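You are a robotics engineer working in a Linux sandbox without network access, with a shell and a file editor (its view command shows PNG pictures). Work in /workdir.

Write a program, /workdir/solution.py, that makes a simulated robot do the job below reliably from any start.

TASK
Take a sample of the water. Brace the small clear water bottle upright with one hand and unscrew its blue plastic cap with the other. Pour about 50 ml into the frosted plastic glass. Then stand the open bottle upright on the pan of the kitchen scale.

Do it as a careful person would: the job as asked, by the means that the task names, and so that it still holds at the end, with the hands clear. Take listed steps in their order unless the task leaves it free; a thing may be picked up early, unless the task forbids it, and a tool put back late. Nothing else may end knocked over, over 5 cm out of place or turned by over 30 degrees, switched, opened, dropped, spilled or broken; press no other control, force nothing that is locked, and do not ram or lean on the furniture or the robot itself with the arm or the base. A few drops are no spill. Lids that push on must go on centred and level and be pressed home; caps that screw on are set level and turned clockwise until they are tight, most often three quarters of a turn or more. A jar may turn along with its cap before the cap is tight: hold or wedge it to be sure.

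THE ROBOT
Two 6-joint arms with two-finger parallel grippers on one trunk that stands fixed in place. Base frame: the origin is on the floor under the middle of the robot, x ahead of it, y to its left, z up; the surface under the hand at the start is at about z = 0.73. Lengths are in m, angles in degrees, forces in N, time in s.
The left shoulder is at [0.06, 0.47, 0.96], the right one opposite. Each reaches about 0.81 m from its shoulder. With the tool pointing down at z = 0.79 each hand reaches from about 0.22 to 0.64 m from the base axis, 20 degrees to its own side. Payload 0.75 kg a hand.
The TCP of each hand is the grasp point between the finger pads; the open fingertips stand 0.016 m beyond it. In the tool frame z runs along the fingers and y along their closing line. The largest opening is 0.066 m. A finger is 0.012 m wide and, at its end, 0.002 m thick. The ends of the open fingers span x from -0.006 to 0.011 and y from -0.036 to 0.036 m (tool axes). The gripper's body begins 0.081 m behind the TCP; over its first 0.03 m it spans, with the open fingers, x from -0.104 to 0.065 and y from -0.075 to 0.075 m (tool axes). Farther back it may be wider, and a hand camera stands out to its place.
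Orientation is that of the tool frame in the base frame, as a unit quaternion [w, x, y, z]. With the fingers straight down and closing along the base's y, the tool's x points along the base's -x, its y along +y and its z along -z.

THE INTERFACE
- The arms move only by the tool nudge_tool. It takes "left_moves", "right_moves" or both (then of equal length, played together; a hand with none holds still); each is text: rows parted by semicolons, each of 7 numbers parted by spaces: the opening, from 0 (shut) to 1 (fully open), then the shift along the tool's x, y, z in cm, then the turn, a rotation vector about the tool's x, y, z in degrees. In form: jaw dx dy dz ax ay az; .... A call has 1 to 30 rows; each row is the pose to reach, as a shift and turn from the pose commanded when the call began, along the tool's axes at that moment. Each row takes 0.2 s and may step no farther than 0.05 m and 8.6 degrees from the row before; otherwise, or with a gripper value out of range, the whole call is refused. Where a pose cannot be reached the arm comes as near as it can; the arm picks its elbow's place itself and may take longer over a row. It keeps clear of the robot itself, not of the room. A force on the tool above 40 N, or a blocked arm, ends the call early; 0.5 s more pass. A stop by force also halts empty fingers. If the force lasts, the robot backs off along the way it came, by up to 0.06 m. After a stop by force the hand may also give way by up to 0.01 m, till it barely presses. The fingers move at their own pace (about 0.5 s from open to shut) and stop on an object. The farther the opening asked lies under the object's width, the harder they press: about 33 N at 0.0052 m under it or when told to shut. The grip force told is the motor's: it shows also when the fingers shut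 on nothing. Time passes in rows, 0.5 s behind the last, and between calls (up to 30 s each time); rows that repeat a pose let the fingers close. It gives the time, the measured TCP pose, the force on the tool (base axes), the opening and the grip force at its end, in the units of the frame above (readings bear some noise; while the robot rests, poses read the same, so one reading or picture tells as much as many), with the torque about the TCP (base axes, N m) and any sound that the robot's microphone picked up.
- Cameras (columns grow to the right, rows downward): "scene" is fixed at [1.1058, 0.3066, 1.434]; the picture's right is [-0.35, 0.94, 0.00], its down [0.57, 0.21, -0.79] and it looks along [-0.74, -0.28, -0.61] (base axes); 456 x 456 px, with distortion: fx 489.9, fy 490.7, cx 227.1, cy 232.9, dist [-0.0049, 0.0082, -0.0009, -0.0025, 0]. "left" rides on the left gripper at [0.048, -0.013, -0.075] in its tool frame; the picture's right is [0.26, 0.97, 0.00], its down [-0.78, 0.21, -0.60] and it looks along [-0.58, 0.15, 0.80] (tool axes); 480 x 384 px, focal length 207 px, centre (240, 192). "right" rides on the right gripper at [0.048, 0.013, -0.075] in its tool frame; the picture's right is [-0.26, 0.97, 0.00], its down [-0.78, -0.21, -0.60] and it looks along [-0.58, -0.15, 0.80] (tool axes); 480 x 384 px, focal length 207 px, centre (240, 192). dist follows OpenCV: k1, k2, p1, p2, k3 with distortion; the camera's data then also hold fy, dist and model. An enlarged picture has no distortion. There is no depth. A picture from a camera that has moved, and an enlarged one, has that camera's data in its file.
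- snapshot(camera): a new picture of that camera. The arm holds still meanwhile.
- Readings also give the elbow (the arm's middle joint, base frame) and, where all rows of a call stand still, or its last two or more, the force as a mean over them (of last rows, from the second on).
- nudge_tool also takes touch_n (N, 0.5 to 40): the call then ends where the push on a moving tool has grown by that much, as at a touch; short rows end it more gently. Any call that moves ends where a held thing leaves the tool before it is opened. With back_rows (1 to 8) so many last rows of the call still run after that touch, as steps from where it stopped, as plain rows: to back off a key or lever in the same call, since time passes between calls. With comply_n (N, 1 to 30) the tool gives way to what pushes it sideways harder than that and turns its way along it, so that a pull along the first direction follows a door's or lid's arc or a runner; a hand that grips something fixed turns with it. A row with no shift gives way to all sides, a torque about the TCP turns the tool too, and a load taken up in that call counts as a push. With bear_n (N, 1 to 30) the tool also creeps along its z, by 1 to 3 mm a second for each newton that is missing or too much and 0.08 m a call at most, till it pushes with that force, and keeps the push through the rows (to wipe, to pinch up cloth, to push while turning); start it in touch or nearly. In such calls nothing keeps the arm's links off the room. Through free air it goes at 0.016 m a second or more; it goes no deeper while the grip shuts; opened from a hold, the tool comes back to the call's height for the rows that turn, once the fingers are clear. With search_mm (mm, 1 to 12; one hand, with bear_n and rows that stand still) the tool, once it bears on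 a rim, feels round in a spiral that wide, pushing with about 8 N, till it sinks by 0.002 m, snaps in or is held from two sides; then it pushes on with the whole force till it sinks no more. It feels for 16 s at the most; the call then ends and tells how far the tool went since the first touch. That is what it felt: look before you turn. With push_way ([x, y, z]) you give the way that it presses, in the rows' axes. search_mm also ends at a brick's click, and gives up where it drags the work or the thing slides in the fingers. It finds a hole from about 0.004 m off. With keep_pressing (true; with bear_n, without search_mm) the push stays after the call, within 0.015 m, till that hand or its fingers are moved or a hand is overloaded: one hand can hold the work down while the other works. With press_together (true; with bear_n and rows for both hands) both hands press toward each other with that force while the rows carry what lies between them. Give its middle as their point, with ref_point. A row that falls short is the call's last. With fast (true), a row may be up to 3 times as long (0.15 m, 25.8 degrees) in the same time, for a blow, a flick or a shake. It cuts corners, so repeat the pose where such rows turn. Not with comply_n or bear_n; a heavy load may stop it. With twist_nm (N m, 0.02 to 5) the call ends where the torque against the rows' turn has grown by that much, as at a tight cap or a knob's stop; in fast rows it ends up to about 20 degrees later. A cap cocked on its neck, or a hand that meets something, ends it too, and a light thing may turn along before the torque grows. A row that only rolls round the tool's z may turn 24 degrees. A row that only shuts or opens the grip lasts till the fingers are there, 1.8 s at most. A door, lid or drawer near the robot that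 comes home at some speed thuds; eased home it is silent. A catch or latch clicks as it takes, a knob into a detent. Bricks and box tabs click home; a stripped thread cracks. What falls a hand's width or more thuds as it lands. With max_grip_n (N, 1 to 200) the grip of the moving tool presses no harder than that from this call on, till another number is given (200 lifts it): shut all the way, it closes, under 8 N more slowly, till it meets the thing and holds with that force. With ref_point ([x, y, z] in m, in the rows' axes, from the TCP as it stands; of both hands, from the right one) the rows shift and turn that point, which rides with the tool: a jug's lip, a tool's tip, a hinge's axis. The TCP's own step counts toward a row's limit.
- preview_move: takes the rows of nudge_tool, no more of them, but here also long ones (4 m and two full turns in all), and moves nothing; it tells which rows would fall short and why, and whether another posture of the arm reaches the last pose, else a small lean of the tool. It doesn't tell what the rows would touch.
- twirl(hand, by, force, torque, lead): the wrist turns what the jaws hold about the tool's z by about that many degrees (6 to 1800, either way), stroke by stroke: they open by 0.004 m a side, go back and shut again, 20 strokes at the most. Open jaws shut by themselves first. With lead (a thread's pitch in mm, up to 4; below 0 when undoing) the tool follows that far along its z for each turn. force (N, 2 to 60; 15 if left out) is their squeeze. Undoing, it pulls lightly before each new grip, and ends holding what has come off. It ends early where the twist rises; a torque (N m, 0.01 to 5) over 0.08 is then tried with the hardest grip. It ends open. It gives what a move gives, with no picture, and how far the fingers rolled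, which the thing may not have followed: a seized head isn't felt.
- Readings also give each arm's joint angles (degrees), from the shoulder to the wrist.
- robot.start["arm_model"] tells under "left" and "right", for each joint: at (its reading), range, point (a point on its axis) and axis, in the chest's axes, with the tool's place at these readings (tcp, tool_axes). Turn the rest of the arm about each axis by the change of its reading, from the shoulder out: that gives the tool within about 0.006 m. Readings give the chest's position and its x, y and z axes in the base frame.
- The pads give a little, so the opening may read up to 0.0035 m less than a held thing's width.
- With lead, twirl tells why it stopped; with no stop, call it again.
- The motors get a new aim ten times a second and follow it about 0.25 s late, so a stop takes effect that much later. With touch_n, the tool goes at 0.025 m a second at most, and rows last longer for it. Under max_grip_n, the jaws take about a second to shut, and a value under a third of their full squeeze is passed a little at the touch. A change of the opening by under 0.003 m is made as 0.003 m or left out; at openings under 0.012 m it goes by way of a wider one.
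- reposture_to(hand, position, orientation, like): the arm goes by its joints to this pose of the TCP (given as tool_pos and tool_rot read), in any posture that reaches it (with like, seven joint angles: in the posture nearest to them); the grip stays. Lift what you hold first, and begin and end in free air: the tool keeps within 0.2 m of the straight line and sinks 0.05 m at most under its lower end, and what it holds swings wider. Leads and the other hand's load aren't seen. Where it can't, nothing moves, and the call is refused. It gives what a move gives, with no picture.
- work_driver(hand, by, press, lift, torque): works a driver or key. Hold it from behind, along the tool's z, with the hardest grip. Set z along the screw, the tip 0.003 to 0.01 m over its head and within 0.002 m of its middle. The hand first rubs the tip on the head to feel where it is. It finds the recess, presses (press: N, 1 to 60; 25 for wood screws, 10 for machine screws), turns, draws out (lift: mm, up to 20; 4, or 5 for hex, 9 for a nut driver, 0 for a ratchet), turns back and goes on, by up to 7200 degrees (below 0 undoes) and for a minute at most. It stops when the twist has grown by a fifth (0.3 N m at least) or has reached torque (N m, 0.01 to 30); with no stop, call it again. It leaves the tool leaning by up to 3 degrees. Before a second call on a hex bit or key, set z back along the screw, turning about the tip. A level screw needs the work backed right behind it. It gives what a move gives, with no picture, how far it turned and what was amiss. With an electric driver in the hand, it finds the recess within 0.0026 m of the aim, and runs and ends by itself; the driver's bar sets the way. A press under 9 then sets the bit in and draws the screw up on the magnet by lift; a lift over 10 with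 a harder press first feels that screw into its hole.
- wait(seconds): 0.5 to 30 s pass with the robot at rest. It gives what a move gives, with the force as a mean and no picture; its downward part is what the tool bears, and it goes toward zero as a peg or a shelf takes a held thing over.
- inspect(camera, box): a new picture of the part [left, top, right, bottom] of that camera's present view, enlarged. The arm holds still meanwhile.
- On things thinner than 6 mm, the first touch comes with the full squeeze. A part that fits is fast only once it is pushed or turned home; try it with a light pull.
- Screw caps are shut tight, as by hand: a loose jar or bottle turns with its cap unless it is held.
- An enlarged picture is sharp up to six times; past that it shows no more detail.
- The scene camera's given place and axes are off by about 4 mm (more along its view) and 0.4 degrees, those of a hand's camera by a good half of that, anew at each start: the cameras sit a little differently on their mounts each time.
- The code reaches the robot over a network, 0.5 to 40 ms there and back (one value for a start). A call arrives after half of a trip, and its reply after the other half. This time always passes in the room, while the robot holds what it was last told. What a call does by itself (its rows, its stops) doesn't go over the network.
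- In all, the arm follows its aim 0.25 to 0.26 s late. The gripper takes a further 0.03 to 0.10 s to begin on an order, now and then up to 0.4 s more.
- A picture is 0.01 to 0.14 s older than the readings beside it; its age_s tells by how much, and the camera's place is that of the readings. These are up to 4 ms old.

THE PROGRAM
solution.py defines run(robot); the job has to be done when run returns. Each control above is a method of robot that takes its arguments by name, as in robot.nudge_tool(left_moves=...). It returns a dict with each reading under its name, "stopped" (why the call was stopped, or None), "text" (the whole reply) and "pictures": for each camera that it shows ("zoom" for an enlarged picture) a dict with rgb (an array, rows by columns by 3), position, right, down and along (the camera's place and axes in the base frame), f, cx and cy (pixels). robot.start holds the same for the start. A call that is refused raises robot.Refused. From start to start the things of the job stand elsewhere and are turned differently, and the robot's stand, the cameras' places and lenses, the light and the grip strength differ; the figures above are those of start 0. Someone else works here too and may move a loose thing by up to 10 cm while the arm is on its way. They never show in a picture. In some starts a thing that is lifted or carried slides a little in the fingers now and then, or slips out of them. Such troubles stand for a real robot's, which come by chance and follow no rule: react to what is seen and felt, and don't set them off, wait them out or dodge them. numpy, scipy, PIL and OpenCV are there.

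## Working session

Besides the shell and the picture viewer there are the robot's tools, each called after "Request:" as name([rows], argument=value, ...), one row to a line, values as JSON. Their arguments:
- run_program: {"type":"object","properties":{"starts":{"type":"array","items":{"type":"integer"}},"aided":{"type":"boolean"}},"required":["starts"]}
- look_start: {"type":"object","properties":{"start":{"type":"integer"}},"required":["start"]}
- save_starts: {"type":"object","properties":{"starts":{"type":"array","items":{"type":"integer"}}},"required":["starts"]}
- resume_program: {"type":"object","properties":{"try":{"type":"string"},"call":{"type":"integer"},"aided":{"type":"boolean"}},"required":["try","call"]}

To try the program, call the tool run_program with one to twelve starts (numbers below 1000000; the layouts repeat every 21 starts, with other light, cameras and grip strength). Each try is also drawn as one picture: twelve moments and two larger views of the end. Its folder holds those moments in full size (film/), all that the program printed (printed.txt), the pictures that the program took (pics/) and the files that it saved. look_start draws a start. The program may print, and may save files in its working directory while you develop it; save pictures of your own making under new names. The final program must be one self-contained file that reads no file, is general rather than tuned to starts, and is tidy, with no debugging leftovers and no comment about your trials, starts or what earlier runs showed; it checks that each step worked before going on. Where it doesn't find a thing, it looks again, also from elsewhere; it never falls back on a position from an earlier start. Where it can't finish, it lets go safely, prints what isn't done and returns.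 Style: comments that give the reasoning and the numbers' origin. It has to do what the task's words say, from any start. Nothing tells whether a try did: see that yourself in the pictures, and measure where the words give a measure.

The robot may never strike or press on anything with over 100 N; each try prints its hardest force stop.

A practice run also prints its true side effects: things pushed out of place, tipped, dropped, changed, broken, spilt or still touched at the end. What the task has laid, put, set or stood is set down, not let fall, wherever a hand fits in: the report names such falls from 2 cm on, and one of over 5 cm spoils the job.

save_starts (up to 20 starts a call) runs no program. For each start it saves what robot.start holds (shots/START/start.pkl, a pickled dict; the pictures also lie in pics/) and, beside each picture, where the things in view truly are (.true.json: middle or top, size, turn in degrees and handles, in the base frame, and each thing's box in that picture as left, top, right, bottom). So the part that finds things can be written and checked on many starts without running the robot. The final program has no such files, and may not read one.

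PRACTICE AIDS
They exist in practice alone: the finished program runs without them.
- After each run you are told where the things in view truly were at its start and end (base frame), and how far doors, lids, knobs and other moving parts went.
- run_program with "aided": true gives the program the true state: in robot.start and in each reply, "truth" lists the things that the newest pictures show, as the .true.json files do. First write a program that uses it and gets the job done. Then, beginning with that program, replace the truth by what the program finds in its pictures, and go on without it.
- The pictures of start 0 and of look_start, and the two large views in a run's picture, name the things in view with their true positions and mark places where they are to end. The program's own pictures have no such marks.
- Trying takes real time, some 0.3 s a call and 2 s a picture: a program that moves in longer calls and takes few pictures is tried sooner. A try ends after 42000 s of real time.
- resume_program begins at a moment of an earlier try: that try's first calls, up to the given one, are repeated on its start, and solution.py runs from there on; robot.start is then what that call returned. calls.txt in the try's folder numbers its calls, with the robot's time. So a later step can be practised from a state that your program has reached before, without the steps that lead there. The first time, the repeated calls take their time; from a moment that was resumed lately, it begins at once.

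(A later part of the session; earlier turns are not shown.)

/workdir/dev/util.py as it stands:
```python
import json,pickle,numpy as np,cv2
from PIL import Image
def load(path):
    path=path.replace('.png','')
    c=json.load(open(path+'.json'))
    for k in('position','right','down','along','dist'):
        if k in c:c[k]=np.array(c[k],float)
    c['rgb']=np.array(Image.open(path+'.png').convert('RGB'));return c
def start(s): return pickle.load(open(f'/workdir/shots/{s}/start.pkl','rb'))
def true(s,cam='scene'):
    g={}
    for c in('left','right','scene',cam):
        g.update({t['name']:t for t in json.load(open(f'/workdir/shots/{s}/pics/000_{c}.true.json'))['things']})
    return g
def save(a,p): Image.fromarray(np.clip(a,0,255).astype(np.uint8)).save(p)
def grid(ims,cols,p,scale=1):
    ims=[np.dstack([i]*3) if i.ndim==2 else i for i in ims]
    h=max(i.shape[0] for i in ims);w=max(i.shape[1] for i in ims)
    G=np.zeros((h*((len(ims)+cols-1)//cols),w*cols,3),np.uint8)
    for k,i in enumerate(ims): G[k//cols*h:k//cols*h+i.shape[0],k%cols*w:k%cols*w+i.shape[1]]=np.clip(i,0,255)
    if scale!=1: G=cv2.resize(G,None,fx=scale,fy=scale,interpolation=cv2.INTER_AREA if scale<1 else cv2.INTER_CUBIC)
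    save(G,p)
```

View /tmp/m.png

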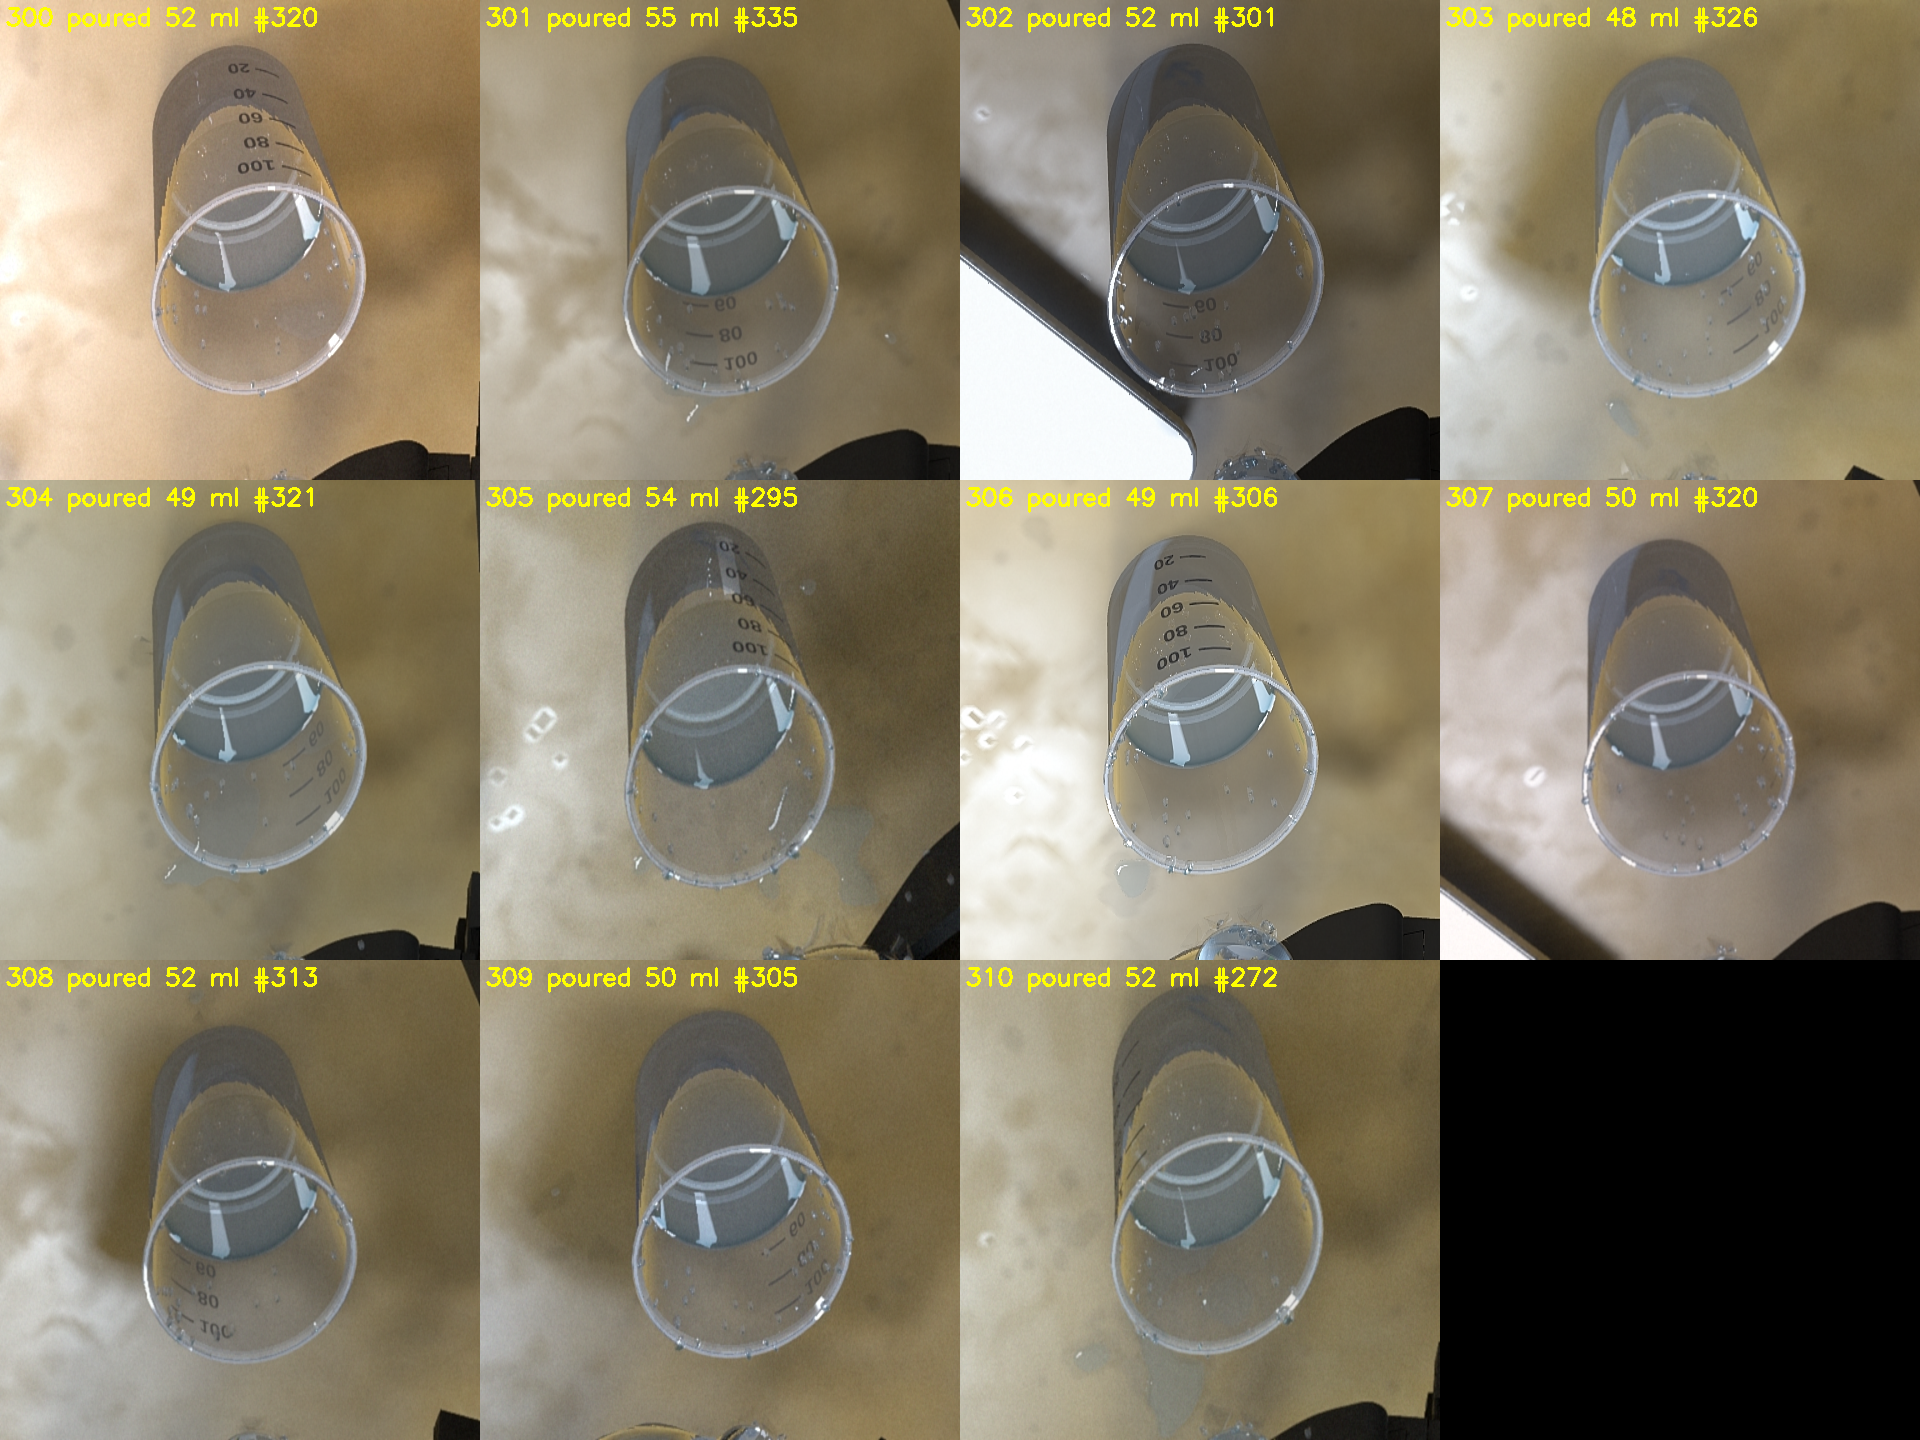

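View /tmp/e.png

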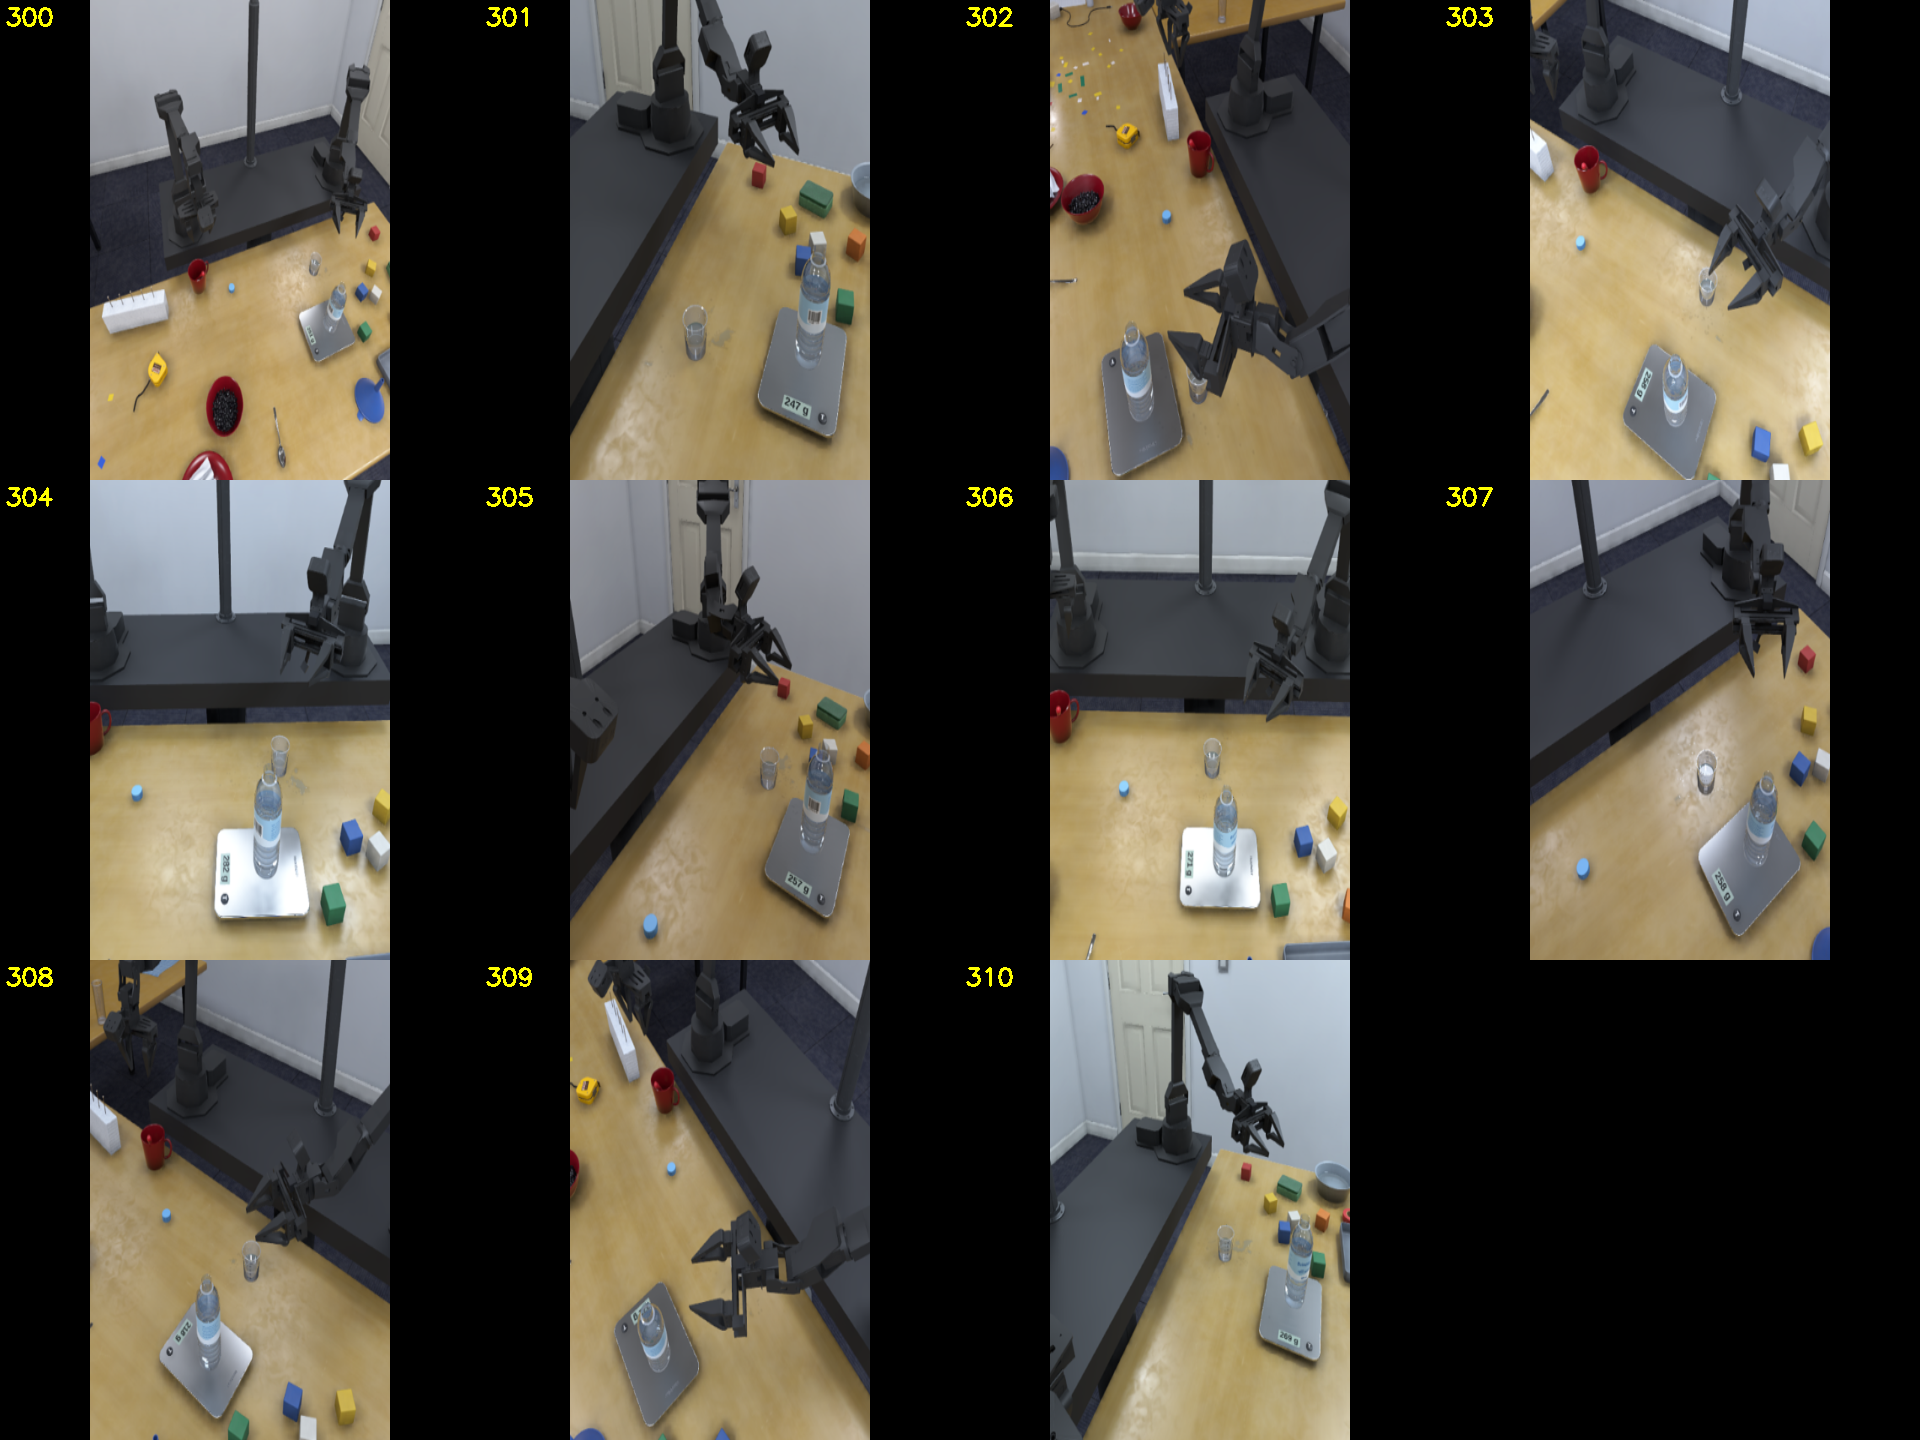

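View /workdir/runs/054_start301/film.png

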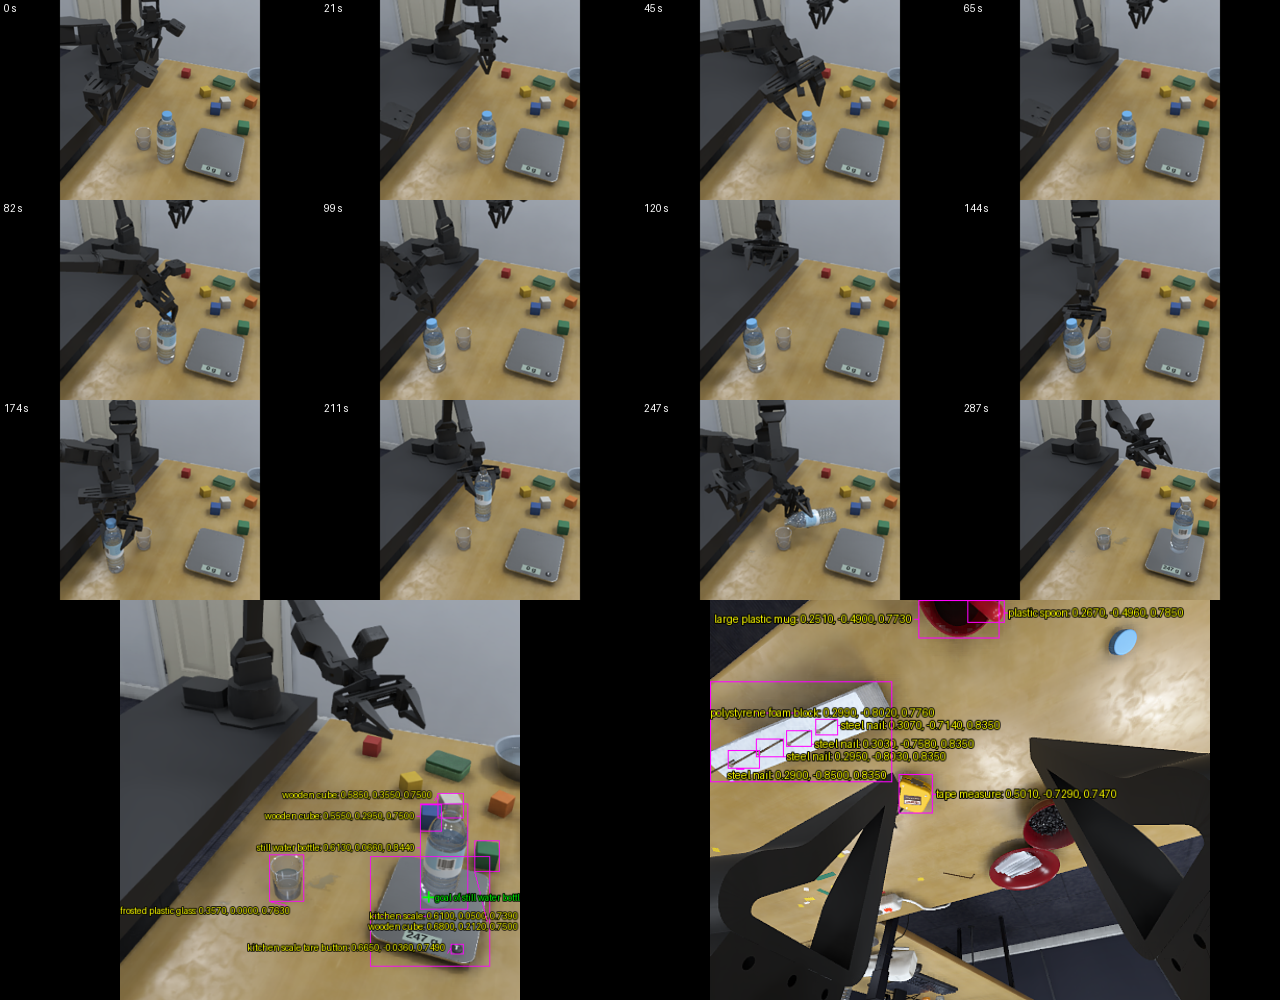

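View /workdir/runs/054_start310/film.png

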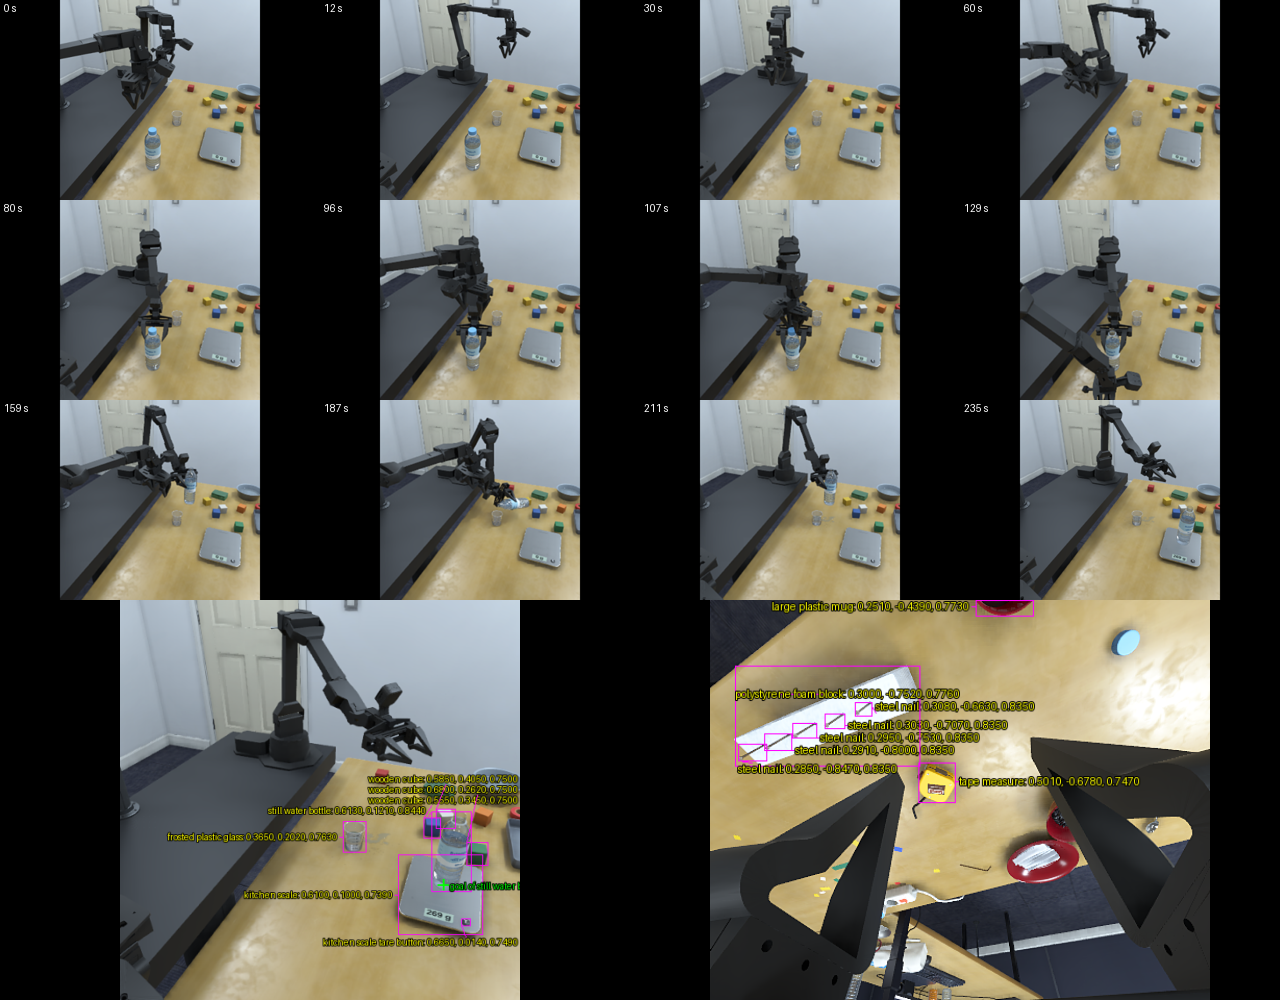

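View /workdir/runs/054_start307/film.png

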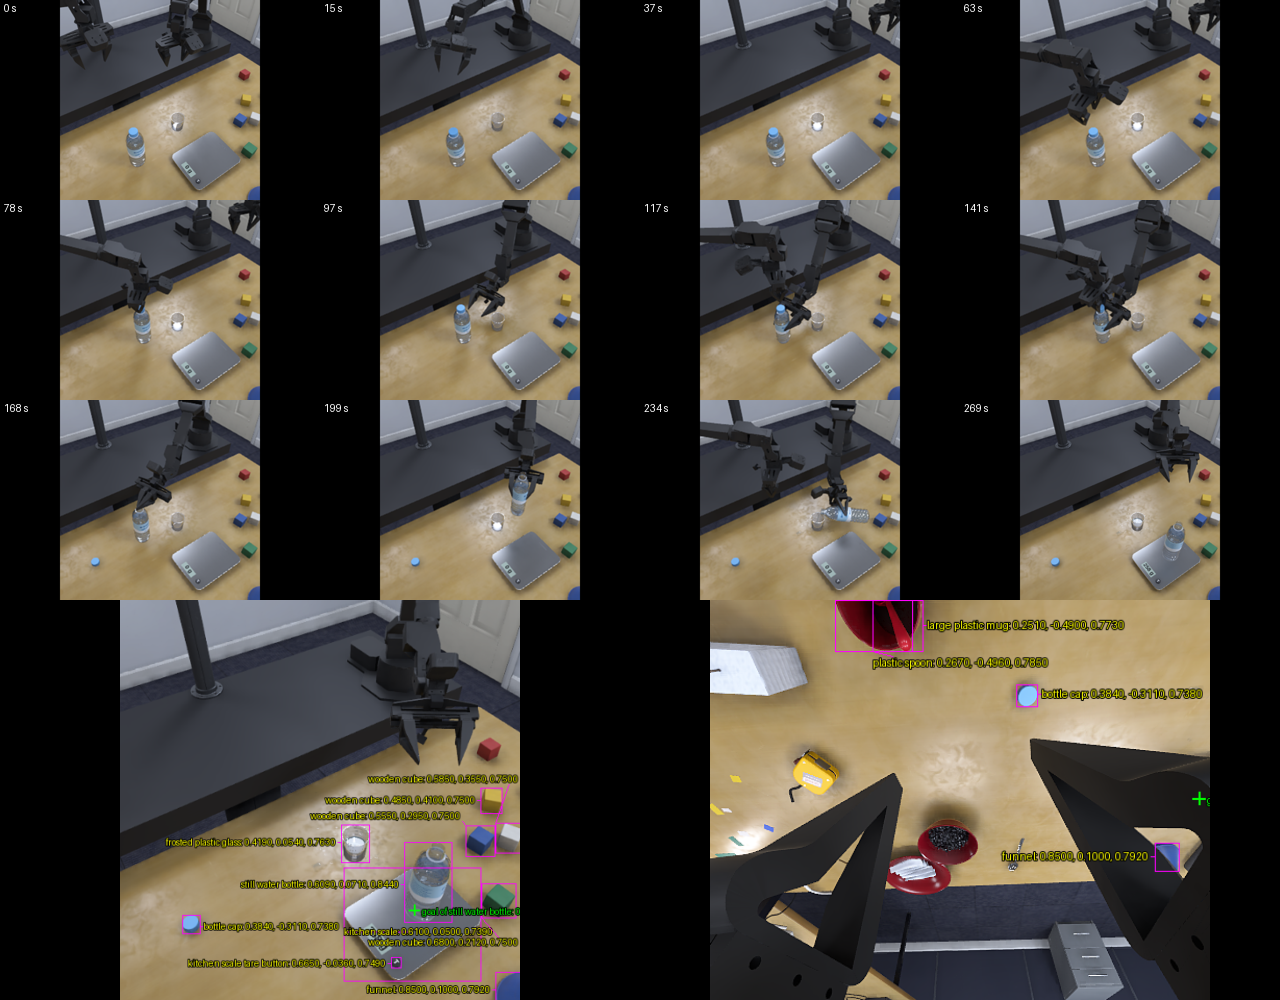

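Request:
run_program(starts=[311,312,313,314,315,316,317,318,319,320])

```text
start 311: the program ran to its end; ended at 220 s after 262 calls; force stops 0; side effects: none; picture: runs/055_start311/film.png
truly, at the start (base frame, m): still water bottle middle [0.339, -0.116, 0.826], turned 38.0 degrees; frosted plastic glass middle [0.455, 0.156, 0.763], turned 36.0 degrees; kitchen scale pan top [0.61, 0.068, 0.748], turned 0.0 degrees; bottle cap middle [0.339, -0.116, 0.918], turned 38.0 degrees; plastic spoon middle [0.267, -0.496, 0.785], turned -149.0 degrees; wooden cube middle [0.555, 0.295, 0.75], turned -78.0 degrees; kitchen scale middle [0.61, 0.05, 0.739], turned 0.0 degrees; large plastic mug middle [0.251, -0.49, 0.773], turned 120.0 degrees; wooden cube middle [0.485, 0.41, 0.75], turned -49.0 degrees; kitchen scale tare button middle [0.665, -0.036, 0.749], slid to -0.0 (shut 0.0, open 0.002); wooden cube middle [0.585, 0.355, 0.75], turned -63.0 degrees
truly, at the end (base frame, m): still water bottle middle [0.604, 0.072, 0.844], turned 58.0 degrees; frosted plastic glass middle [0.455, 0.156, 0.763], turned 36.0 degrees; kitchen scale pan top [0.61, 0.068, 0.748], turned 0.0 degrees; plastic spoon middle [0.267, -0.496, 0.785], turned -149.0 degrees; wooden cube middle [0.555, 0.295, 0.75], turned -78.0 degrees; large plastic mug middle [0.251, -0.49, 0.773], turned 120.0 degrees; wooden cube middle [0.68, 0.212, 0.75], turned -82.0 degrees; kitchen scale middle [0.61, 0.05, 0.739], turned 0.0 degrees; wooden cube middle [0.585, 0.355, 0.75], turned -63.0 degrees; wooden cube middle [0.485, 0.41, 0.75], turned -49.0 degrees; kitchen scale tare button middle [0.665, -0.036, 0.749], slid to -0.0 (shut 0.0, open 0.002); bottle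 cap middle [0.483, -0.262, 0.738], turned 174.0 degrees; wooden cube middle [0.69, 0.402, 0.75], turned -112.0 degrees; funnel middle [0.85, 0.1, 0.792], turned -70.0 degrees; sorting tray middle [0.83, 0.31, 0.745], turned -87.0 degrees
truly, parts that move: kitchen scale tare button slides from 0 (shut) to 2 (open) mm: -0 at the start, -0 to -0 on the way, -0 at the end; measuring tape hook slides from 0 (shut) to 45 (open) mm: -0 at the start, -0 to -0 on the way, -0 at the end
poured 51 ml
done

start 312: the program ran to its end; ended at 211 s after 260 calls; force stops 0; side effects: none; picture: runs/055_start312/film.png
truly, at the start (base frame, m): still water bottle middle [0.317, -0.115, 0.826], turned 33.0 degrees; frosted plastic glass middle [0.395, 0.131, 0.763], turned 151.0 degrees; kitchen scale pan top [0.61, 0.068, 0.748], turned 0.0 degrees; bottle cap middle [0.317, -0.115, 0.918], turned 33.0 degrees; wooden cube middle [0.555, 0.295, 0.75], turned -78.0 degrees; kitchen scale middle [0.61, 0.05, 0.739], turned 0.0 degrees; wooden cube middle [0.485, 0.41, 0.75], turned -49.0 degrees; plastic spoon middle [0.267, -0.496, 0.785], turned -149.0 degrees; wooden cube middle [0.585, 0.355, 0.75], turned -63.0 degrees; large plastic mug middle [0.251, -0.489, 0.773], turned 120.0 degrees
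truly, at the end (base frame, m): still water bottle middle [0.609, 0.066, 0.844], turned 72.0 degrees; frosted plastic glass middle [0.395, 0.131, 0.763], turned 151.0 degrees; kitchen scale pan top [0.61, 0.068, 0.748], turned 0.0 degrees; plastic spoon middle [0.267, -0.496, 0.785], turned -149.0 degrees; large plastic mug middle [0.251, -0.489, 0.773], turned 120.0 degrees; wooden cube middle [0.555, 0.295, 0.75], turned -78.0 degrees; kitchen scale middle [0.61, 0.05, 0.739], turned 0.0 degrees; wooden cube middle [0.68, 0.212, 0.75], turned -82.0 degrees; wooden cube middle [0.585, 0.355, 0.75], turned -63.0 degrees; steel nail middle [0.308, -0.713, 0.835], turned -97.0 degrees; bottle cap middle [0.46, -0.253, 0.738], turned 165.0 degrees; kitchen scale tare button middle [0.665, -0.036, 0.749], slid to -0.0 (shut 0.0, open 0.002); wooden cube middle [0.485, 0.41, 0.75], turned -49.0 degrees; wooden cube middle [0.69, 0.402, 0.75], turned -112.0 degrees; funnel middle [0.85, 0.1, 0.792], turned -70.0 degrees
truly, parts that move: kitchen scale tare button slides from 0 (shut) to 2 (open) mm: -0 at the start, -0 to -0 on the way, -0 at the end; measuring tape hook slides from 0 (shut) to 45 (open) mm: -0 at the start, -0 to -0 on the way, -0 at the end
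poured 53 ml
done

start 313: the program ran to its end; ended at 267 s after 325 calls; force stops 0; side effects: none; picture: runs/055_start313/film.png
truly, at the start (base frame, m): still water bottle middle [0.546, -0.194, 0.826], turned 61.0 degrees; frosted plastic glass middle [0.452, -0.067, 0.763], turned 159.0 degrees; kitchen scale pan top [0.61, 0.068, 0.748], turned 0.0 degrees; bottle cap middle [0.546, -0.194, 0.918], turned 61.0 degrees; plastic spoon middle [0.267, -0.496, 0.785], turned -149.0 degrees; kitchen scale middle [0.61, 0.05, 0.739], turned 0.0 degrees; large plastic mug middle [0.251, -0.489, 0.773], turned 120.0 degrees; wooden cube middle [0.555, 0.295, 0.75], turned -78.0 degrees; kitchen scale tare button middle [0.665, -0.036, 0.749], slid to -0.0 (shut 0.0, open 0.002)
truly, at the end (base frame, m): still water bottle middle [0.609, 0.067, 0.844], turned 137.0 degrees; frosted plastic glass middle [0.452, -0.067, 0.763], turned 159.0 degrees; kitchen scale pan top [0.61, 0.068, 0.748], turned 0.0 degrees; plastic spoon middle [0.267, -0.496, 0.785], turned -149.0 degrees; large plastic mug middle [0.251, -0.489, 0.773], turned 120.0 degrees; kitchen scale middle [0.61, 0.05, 0.739], turned 0.0 degrees; wooden cube middle [0.555, 0.295, 0.75], turned -78.0 degrees; bottle cap middle [0.399, -0.32, 0.738], turned -142.0 degrees; wooden cube middle [0.68, 0.212, 0.75], turned -82.0 degrees; wooden cube middle [0.585, 0.355, 0.75], turned -63.0 degrees; steel nail middle [0.308, -0.713, 0.835], turned -97.0 degrees; kitchen scale tare button middle [0.665, -0.036, 0.749], slid to -0.0 (shut 0.0, open 0.002); steel nail middle [0.303, -0.757, 0.835], turned -97.0 degrees; funnel middle [0.85, 0.1, 0.792], turned -70.0 degrees
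truly, parts that move: kitchen scale tare button slides from 0 (shut) to 2 (open) mm: -0 at the start, -0 to -0 on the way, -0 at the end; measuring tape hook slides from 0 (shut) to 45 (open) mm: -0 at the start, -0 to -0 on the way, -0 at the end
poured 51 ml
done

start 314: the program ran to its end; ended at 306 s after 362 calls; force stops 0; side effects: none; picture: runs/055_start314/film.png
truly, at the start (base frame, m): still water bottle middle [0.458, -0.02, 0.826], turned -60.0 degrees; frosted plastic glass middle [0.462, 0.113, 0.763], turned -155.0 degrees; kitchen scale pan top [0.66, 0.118, 0.748], turned 0.0 degrees; bottle cap middle [0.458, -0.02, 0.918], turned -60.0 degrees; kitchen scale middle [0.66, 0.1, 0.739], turned 0.0 degrees; wooden cube middle [0.605, 0.345, 0.75], turned -78.0 degrees
truly, at the end (base frame, m): still water bottle middle [0.656, 0.115, 0.844], turned -25.0 degrees; frosted plastic glass middle [0.462, 0.113, 0.763], turned -155.0 degrees; kitchen scale pan top [0.66, 0.118, 0.748], turned 0.0 degrees; steel nail middle [0.357, -0.664, 0.835], turned -97.0 degrees; steel nail middle [0.353, -0.708, 0.835], turned -97.0 degrees; steel nail middle [0.345, -0.753, 0.835], turned -97.0 degrees; steel nail middle [0.34, -0.8, 0.835], turned -97.0 degrees; steel nail middle [0.335, -0.847, 0.835], turned -97.0 degrees; polystyrene foam block middle [0.349, -0.752, 0.776], turned -97.0 degrees; kitchen scale middle [0.66, 0.1, 0.739], turned 0.0 degrees; wooden cube middle [0.605, 0.345, 0.75], turned -78.0 degrees; wooden cube middle [0.73, 0.262, 0.75], turned -82.0 degrees; kitchen scale tare button middle [0.715, 0.014, 0.749], slid to -0.0 (shut 0.0, open 0.002); wooden cube middle [0.635, 0.405, 0.75],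 turned -63.0 degrees; wooden cube middle [0.535, 0.46, 0.75], turned -49.0 degrees; wooden cube middle [0.74, 0.452, 0.75], turned -112.0 degrees
truly, parts that move: kitchen scale tare button slides from 0 (shut) to 2 (open) mm: -0 at the start, -0 to -0 on the way, -0 at the end; measuring tape hook slides from 0 (shut) to 45 (open) mm: -0 at the start, -0 to -0 on the way, -0 at the end
poured 52 ml
done

start 315: the program ran to its end; ended at 275 s after 309 calls; force stops 0; side effects: none; picture: runs/055_start315/film.png
truly, at the start (base frame, m): still water bottle middle [0.479, -0.165, 0.826], turned -103.0 degrees; frosted plastic glass middle [0.501, 0.269, 0.763], turned -34.0 degrees; kitchen scale pan top [0.66, 0.118, 0.748], turned 0.0 degrees; bottle cap middle [0.479, -0.165, 0.918], turned -103.0 degrees; plastic spoon middle [0.317, -0.446, 0.785], turned -149.0 degrees; large plastic mug middle [0.301, -0.44, 0.773], turned 120.0 degrees; kitchen scale middle [0.66, 0.1, 0.739], turned 0.0 degrees; wooden cube middle [0.605, 0.345, 0.75], turned -78.0 degrees
truly, at the end (base frame, m): still water bottle middle [0.664, 0.122, 0.844], turned -43.0 degrees; frosted plastic glass middle [0.501, 0.269, 0.763], turned -34.0 degrees; kitchen scale pan top [0.66, 0.118, 0.748], turned 0.0 degrees; steel nail middle [0.357, -0.664, 0.835], turned -97.0 degrees; steel nail middle [0.353, -0.708, 0.835], turned -97.0 degrees; plastic spoon middle [0.317, -0.446, 0.785], turned -149.0 degrees; steel nail middle [0.345, -0.753, 0.835], turned -97.0 degrees; large plastic mug middle [0.301, -0.44, 0.773], turned 120.0 degrees; kitchen scale middle [0.66, 0.1, 0.739], turned 0.0 degrees; wooden cube middle [0.605, 0.345,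 0.75], turned -78.0 degrees; steel nail middle [0.34, -0.8, 0.835], turned -97.0 degrees; wooden cube middle [0.73, 0.262, 0.75], turned -82.0 degrees; polystyrene foam block middle [0.349, -0.752, 0.776], turned -97.0 degrees; kitchen scale tare button middle [0.715, 0.014, 0.749], slid to -0.0 (shut 0.0, open 0.002); steel nail middle [0.335, -0.847, 0.835], turned -97.0 degrees; wooden cube middle [0.635, 0.405, 0.75], turned -63.0 degrees
truly, parts that move: kitchen scale tare button slides from 0 (shut) to 2 (open) mm: -0 at the start, -0 to -0 on the way, -0 at the end; measuring tape hook slides from 0 (shut) to 45 (open) mm: -0 at the start, -0 to -0 on the way, -0 at the end
poured 51 ml
done

start 316: the program ran to its end; ended at 268 s after 300 calls; force stops 0; side effects: none; picture: runs/055_start316/film.png
truly, at the start (base frame, m): still water bottle middle [0.576, -0.134, 0.826], turned -165.0 degrees; frosted plastic glass middle [0.492, 0.242, 0.763], turned -125.0 degrees; kitchen scale pan top [0.66, 0.118, 0.748], turned 0.0 degrees; steel nail middle [0.353, -0.707, 0.835], turned -97.0 degrees; steel nail middle [0.345, -0.753, 0.835], turned -97.0 degrees; steel nail middle [0.358, -0.663, 0.835], turned -97.0 degrees; steel nail middle [0.341, -0.8, 0.835], turned -97.0 degrees; steel nail middle [0.335, -0.847, 0.835], turned -97.0 degrees; polystyrene foam block middle [0.35, -0.752, 0.776], turned -97.0 degrees; measuring tape hook middle [0.511, -0.669, 0.747], slid to -0.0 (shut 0.0, open 0.045); tape lock slider middle [0.519, -0.697, 0.747], slid to 0.0 (shut 0.0, open 0.007); tape measure middle [0.551, -0.678, 0.747], turned -143.0 degrees; plastic spoon middle [0.317, -0.446, 0.785], turned -149.0 degrees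; large plastic mug middle [0.301, -0.439, 0.773], turned 120.0 degrees; wrist strap middle [0.593, -0.75, 0.736]; yellow tape marker middle [0.559, -0.872, 0.73], turned -101.0 degrees
truly, at the end (base frame, m): still water bottle middle [0.659, 0.116, 0.844], turned -95.0 degrees; frosted plastic glass middle [0.492, 0.242, 0.763], turned -125.0 degrees; kitchen scale pan top [0.66, 0.118, 0.748], turned 0.0 degrees; plastic spoon middle [0.317, -0.446, 0.785], turned -149.0 degrees; large plastic mug middle [0.301, -0.439, 0.773], turned 120.0 degrees; kitchen scale middle [0.66, 0.1, 0.739], turned 0.0 degrees; steel nail middle [0.358, -0.663, 0.835], turned -97.0 degrees; wooden cube middle [0.605, 0.345, 0.75], turned -78.0 degrees; kitchen scale tare button middle [0.715, 0.014, 0.749], slid to -0.0 (shut 0.0, open 0.002); wooden cube middle [0.73, 0.262, 0.75], turned -82.0 degrees; steel nail middle [0.353, -0.707, 0.835], turned -97.0 degrees; bottle cap middle [0.51, -0.275, 0.738], turned -12.0 degrees; wooden cube middle [0.635, 0.405, 0.75], turned -63.0 degrees; steel nail middle [0.345, -0.753, 0.835], turned -97.0 degrees; wooden cube middle [0.535, 0.46, 0.75], turned -49.0 degrees; polystyrene foam block middle [0.35, -0.752, 0.776], turned -97.0 degrees
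truly, parts that move: measuring tape hook slides from 0 (shut) to 45 (open) mm: -0 at the start, -0 to -0 on the way, -0 at the end; tape lock slider slides from 0 (shut) to 7 (open) mm: 0 at the start, 0 to 0 on the way, 0 at the end; kitchen scale tare button slides from 0 (shut) to 2 (open) mm: -0 at the start, -0 to -0 on the way, -0 at the end
poured 50 ml
done

start 317: the program ran to its end; ended at 267 s after 312 calls; force stops 0; side effects: none; picture: runs/055_start317/film.png
truly, at the start (base frame, m): still water bottle middle [0.403, 0.024, 0.826], turned 120.0 degrees; frosted plastic glass middle [0.393, 0.204, 0.763], turned 175.0 degrees; kitchen scale pan top [0.61, 0.118, 0.748], turned 0.0 degrees; bottle cap middle [0.403, 0.024, 0.918], turned 120.0 degrees
truly, at the end (base frame, m): still water bottle middle [0.61, 0.112, 0.844], turned 147.0 degrees; frosted plastic glass middle [0.393, 0.204, 0.763], turned 175.0 degrees; kitchen scale pan top [0.61, 0.118, 0.748], turned 0.0 degrees; plastic spoon middle [0.267, -0.446, 0.785], turned -149.0 degrees; large plastic mug middle [0.251, -0.439, 0.773], turned 120.0 degrees; wooden cube middle [0.555, 0.345, 0.75], turned -78.0 degrees; kitchen scale middle [0.61, 0.1, 0.739], turned 0.0 degrees; wooden cube middle [0.68, 0.262, 0.75], turned -82.0 degrees; steel nail middle [0.308, -0.663, 0.835], turned -97.0 degrees; wooden cube middle [0.585, 0.405, 0.75], turned -63.0 degrees; steel nail middle [0.303, -0.707, 0.835], turned -97.0 degrees; kitchen scale tare button middle [0.665, 0.014, 0.749], slid to -0.0 (shut 0.0, open 0.002); bottle cap middle [0.475, -0.271, 0.738], turned -106.0 degrees; wooden cube middle [0.485, 0.46, 0.75], turned -49.0 degrees;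 funnel middle [0.85, 0.15, 0.792], turned -70.0 degrees; tape measure middle [0.501, -0.678, 0.747], turned -143.0 degrees
truly, parts that move: kitchen scale tare button slides from 0 (shut) to 2 (open) mm: -0 at the start, -0 to -0 on the way, -0 at the end; measuring tape hook slides from 0 (shut) to 45 (open) mm: -0 at the start, -0 to -0 on the way, -0 at the end
poured 48 ml
done

start 318: the program ran to its end; ended at 254 s after 305 calls; force stops 0; side effects: none; picture: runs/055_start318/film.png
truly, at the start (base frame, m): still water bottle middle [0.563, -0.117, 0.826], turned 83.0 degrees; frosted plastic glass middle [0.376, 0.169, 0.763], turned -99.0 degrees; kitchen scale pan top [0.61, 0.118, 0.748], turned 0.0 degrees; steel nail middle [0.303, -0.708, 0.835], turned -97.0 degrees; steel nail middle [0.295, -0.753, 0.835], turned -97.0 degrees; steel nail middle [0.307, -0.664, 0.835], turned -97.0 degrees; steel nail middle [0.29, -0.8, 0.835], turned -97.0 degrees; steel nail middle [0.285, -0.847, 0.835], turned -97.0 degrees; polystyrene foam block middle [0.299, -0.752, 0.776], turned -97.0 degrees; tape lock slider middle [0.469, -0.698, 0.747], slid to 0.0 (shut 0.0, open 0.007); measuring tape hook middle [0.46, -0.669, 0.747], slid to -0.0 (shut 0.0, open 0.045); tape measure middle [0.501, -0.679, 0.747], turned -143.0 degrees; wrist strap middle [0.542, -0.75, 0.736]; plastic spoon middle [0.267, -0.446, 0.785], turned -149.0 degrees; yellow tape marker middle [0.508, -0.873, 0.73], turned -101.0 degrees; bottle cap middle [0.563, -0.117, 0.918], turned 83.0 degrees
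truly, at the end (base frame, m): still water bottle middle [0.611, 0.115, 0.844], turned 126.0 degrees; frosted plastic glass middle [0.376, 0.169, 0.763], turned -99.0 degrees; kitchen scale pan top [0.61, 0.118, 0.748], turned 0.0 degrees; plastic spoon middle [0.267, -0.446, 0.785], turned -149.0 degrees; large plastic mug middle [0.251, -0.44, 0.773], turned 120.0 degrees; kitchen scale middle [0.61, 0.1, 0.739], turned 0.0 degrees; wooden cube middle [0.555, 0.345, 0.75], turned -78.0 degrees; steel nail middle [0.307, -0.664, 0.835], turned -97.0 degrees; wooden cube middle [0.68, 0.262, 0.75], turned -82.0 degrees; bottle cap middle [0.368, -0.269, 0.738], turned -120.0 degrees; wooden cube middle [0.585, 0.405, 0.75], turned -63.0 degrees; kitchen scale tare button middle [0.665, 0.014, 0.749], slid to -0.0 (shut 0.0, open 0.002); steel nail middle [0.303, -0.708, 0.835], turned -97.0 degrees; wooden cube middle [0.485, 0.46, 0.75], turned -49.0 degrees; steel nail middle [0.295, -0.753, 0.835], turned -97.0 degrees; wooden cube middle [0.69, 0.452, 0.75], turned -112.0 degrees
truly, parts that move: tape lock slider slides from 0 (shut) to 7 (open) mm: 0 at the start, 0 to 0 on the way, 0 at the end; measuring tape hook slides from 0 (shut) to 45 (open) mm: -0 at the start, -0 to -0 on the way, -0 at the end; kitchen scale tare button slides from 0 (shut) to 2 (open) mm: -0 at the start, -0 to -0 on the way, -0 at the end
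poured 50 ml
done

start 319: the program ran to its end; ended at 251 s after 305 calls; force stops 0; side effects: none; picture: runs/055_start319/film.png
truly, at the start (base frame, m): still water bottle middle [0.422, -0.141, 0.826], turned -63.0 degrees; frosted plastic glass middle [0.452, 0.172, 0.763], turned 83.0 degrees; kitchen scale pan top [0.61, 0.068, 0.748], turned 0.0 degrees; bottle cap middle [0.422, -0.141, 0.918], turned -63.0 degrees; wooden cube middle [0.555, 0.295, 0.75], turned -78.0 degrees; kitchen scale middle [0.61, 0.05, 0.739], turned 0.0 degrees; wooden cube middle [0.485, 0.41, 0.75], turned -49.0 degrees; plastic spoon middle [0.267, -0.496, 0.785], turned -149.0 degrees; wooden cube middle [0.585, 0.355, 0.75], turned -63.0 degrees; large plastic mug middle [0.251, -0.489, 0.773], turned 120.0 degrees
truly, at the end (base frame, m): still water bottle middle [0.605, 0.069, 0.844], turned 6.0 degrees; frosted plastic glass middle [0.452, 0.172, 0.763], turned 83.0 degrees; kitchen scale pan top [0.61, 0.068, 0.748], turned 0.0 degrees; plastic spoon middle [0.267, -0.496, 0.785], turned -149.0 degrees; large plastic mug middle [0.251, -0.489, 0.773], turned 120.0 degrees; kitchen scale middle [0.61, 0.05, 0.739], turned 0.0 degrees; bottle cap middle [0.392, -0.315, 0.738], turned 80.0 degrees; kitchen scale tare button middle [0.665, -0.036, 0.749], slid to -0.0 (shut 0.0, open 0.002); wooden cube middle [0.555, 0.295, 0.75], turned -78.0 degrees; wooden cube middle [0.68, 0.212, 0.75], turned -82.0 degrees; wooden cube middle [0.485, 0.41, 0.75], turned -49.0 degrees
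truly, parts that move: kitchen scale tare button slides from 0 (shut) to 2 (open) mm: -0 at the start, -0 to -0 on the way, -0 at the end; measuring tape hook slides from 0 (shut) to 45 (open) mm: -0 at the start, -0 to -0 on the way, -0 at the end
trying again: the right arm stopped: stopped in row 5 (right hand): the held thing left the tool; the commanded pose is now the measured one
poured 52 ml
done

start 320: the program ran to its end; ended at 252 s after 302 calls; force stops 0; side effects: none; picture: runs/055_start320/film.png
truly, at the start (base frame, m): still water bottle middle [0.523, -0.162, 0.826], turned -37.0 degrees; frosted plastic glass middle [0.394, 0.16, 0.763], turned 140.0 degrees; kitchen scale pan top [0.66, 0.118, 0.748], turned 0.0 degrees; bottle cap middle [0.523, -0.162, 0.918], turned -37.0 degrees; plastic spoon middle [0.317, -0.446, 0.785], turned -149.0 degrees; large plastic mug middle [0.301, -0.44, 0.773], turned 120.0 degrees
truly, at the end (base frame, m): still water bottle middle [0.658, 0.113, 0.844], turned 19.0 degrees; frosted plastic glass middle [0.394, 0.16, 0.763], turned 140.0 degrees; kitchen scale pan top [0.66, 0.118, 0.748], turned 0.0 degrees; plastic spoon middle [0.317, -0.446, 0.785], turned -149.0 degrees; large plastic mug middle [0.301, -0.44, 0.773], turned 120.0 degrees; kitchen scale middle [0.66, 0.1, 0.739], turned 0.0 degrees; steel nail middle [0.357, -0.664, 0.835], turned -97.0 degrees; wooden cube middle [0.605, 0.345, 0.75], turned -78.0 degrees; bottle cap middle [0.351, -0.293, 0.738], turned 122.0 degrees; wooden cube middle [0.73, 0.262, 0.75], turned -82.0 degrees; steel nail middle [0.353, -0.708, 0.835], turned -97.0 degrees; kitchen scale tare button middle [0.715, 0.014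, 0.749], slid to -0.0 (shut 0.0, open 0.002); polystyrene foam block middle [0.349, -0.752, 0.776], turned -97.0 degrees; funnel middle [0.9, 0.15, 0.792], turned -70.0 degrees; tape lock slider middle [0.519, -0.698, 0.747], slid to 0.0 (shut 0.0, open 0.007); tape measure middle [0.551, -0.679, 0.747], turned -143.0 degrees
truly, parts that move: tape lock slider slides from 0 (shut) to 7 (open) mm: 0 at the start, 0 to 0 on the way, 0 at the end; kitchen scale tare button slides from 0 (shut) to 2 (open) mm: -0 at the start, -0 to -0 on the way, -0 at the end; measuring tape hook slides from 0 (shut) to 45 (open) mm: -0 at the start, -0 to -0 on the way, -0 at the end
poured 51 ml
done
```

```bash
cd /workdir && python dev/last.py runs/055_* && grep -n "left the tool" -B6 -A6 runs/055_start319/calls.txt | cut -c1-260 | head -50
```

```text
(no output)
```

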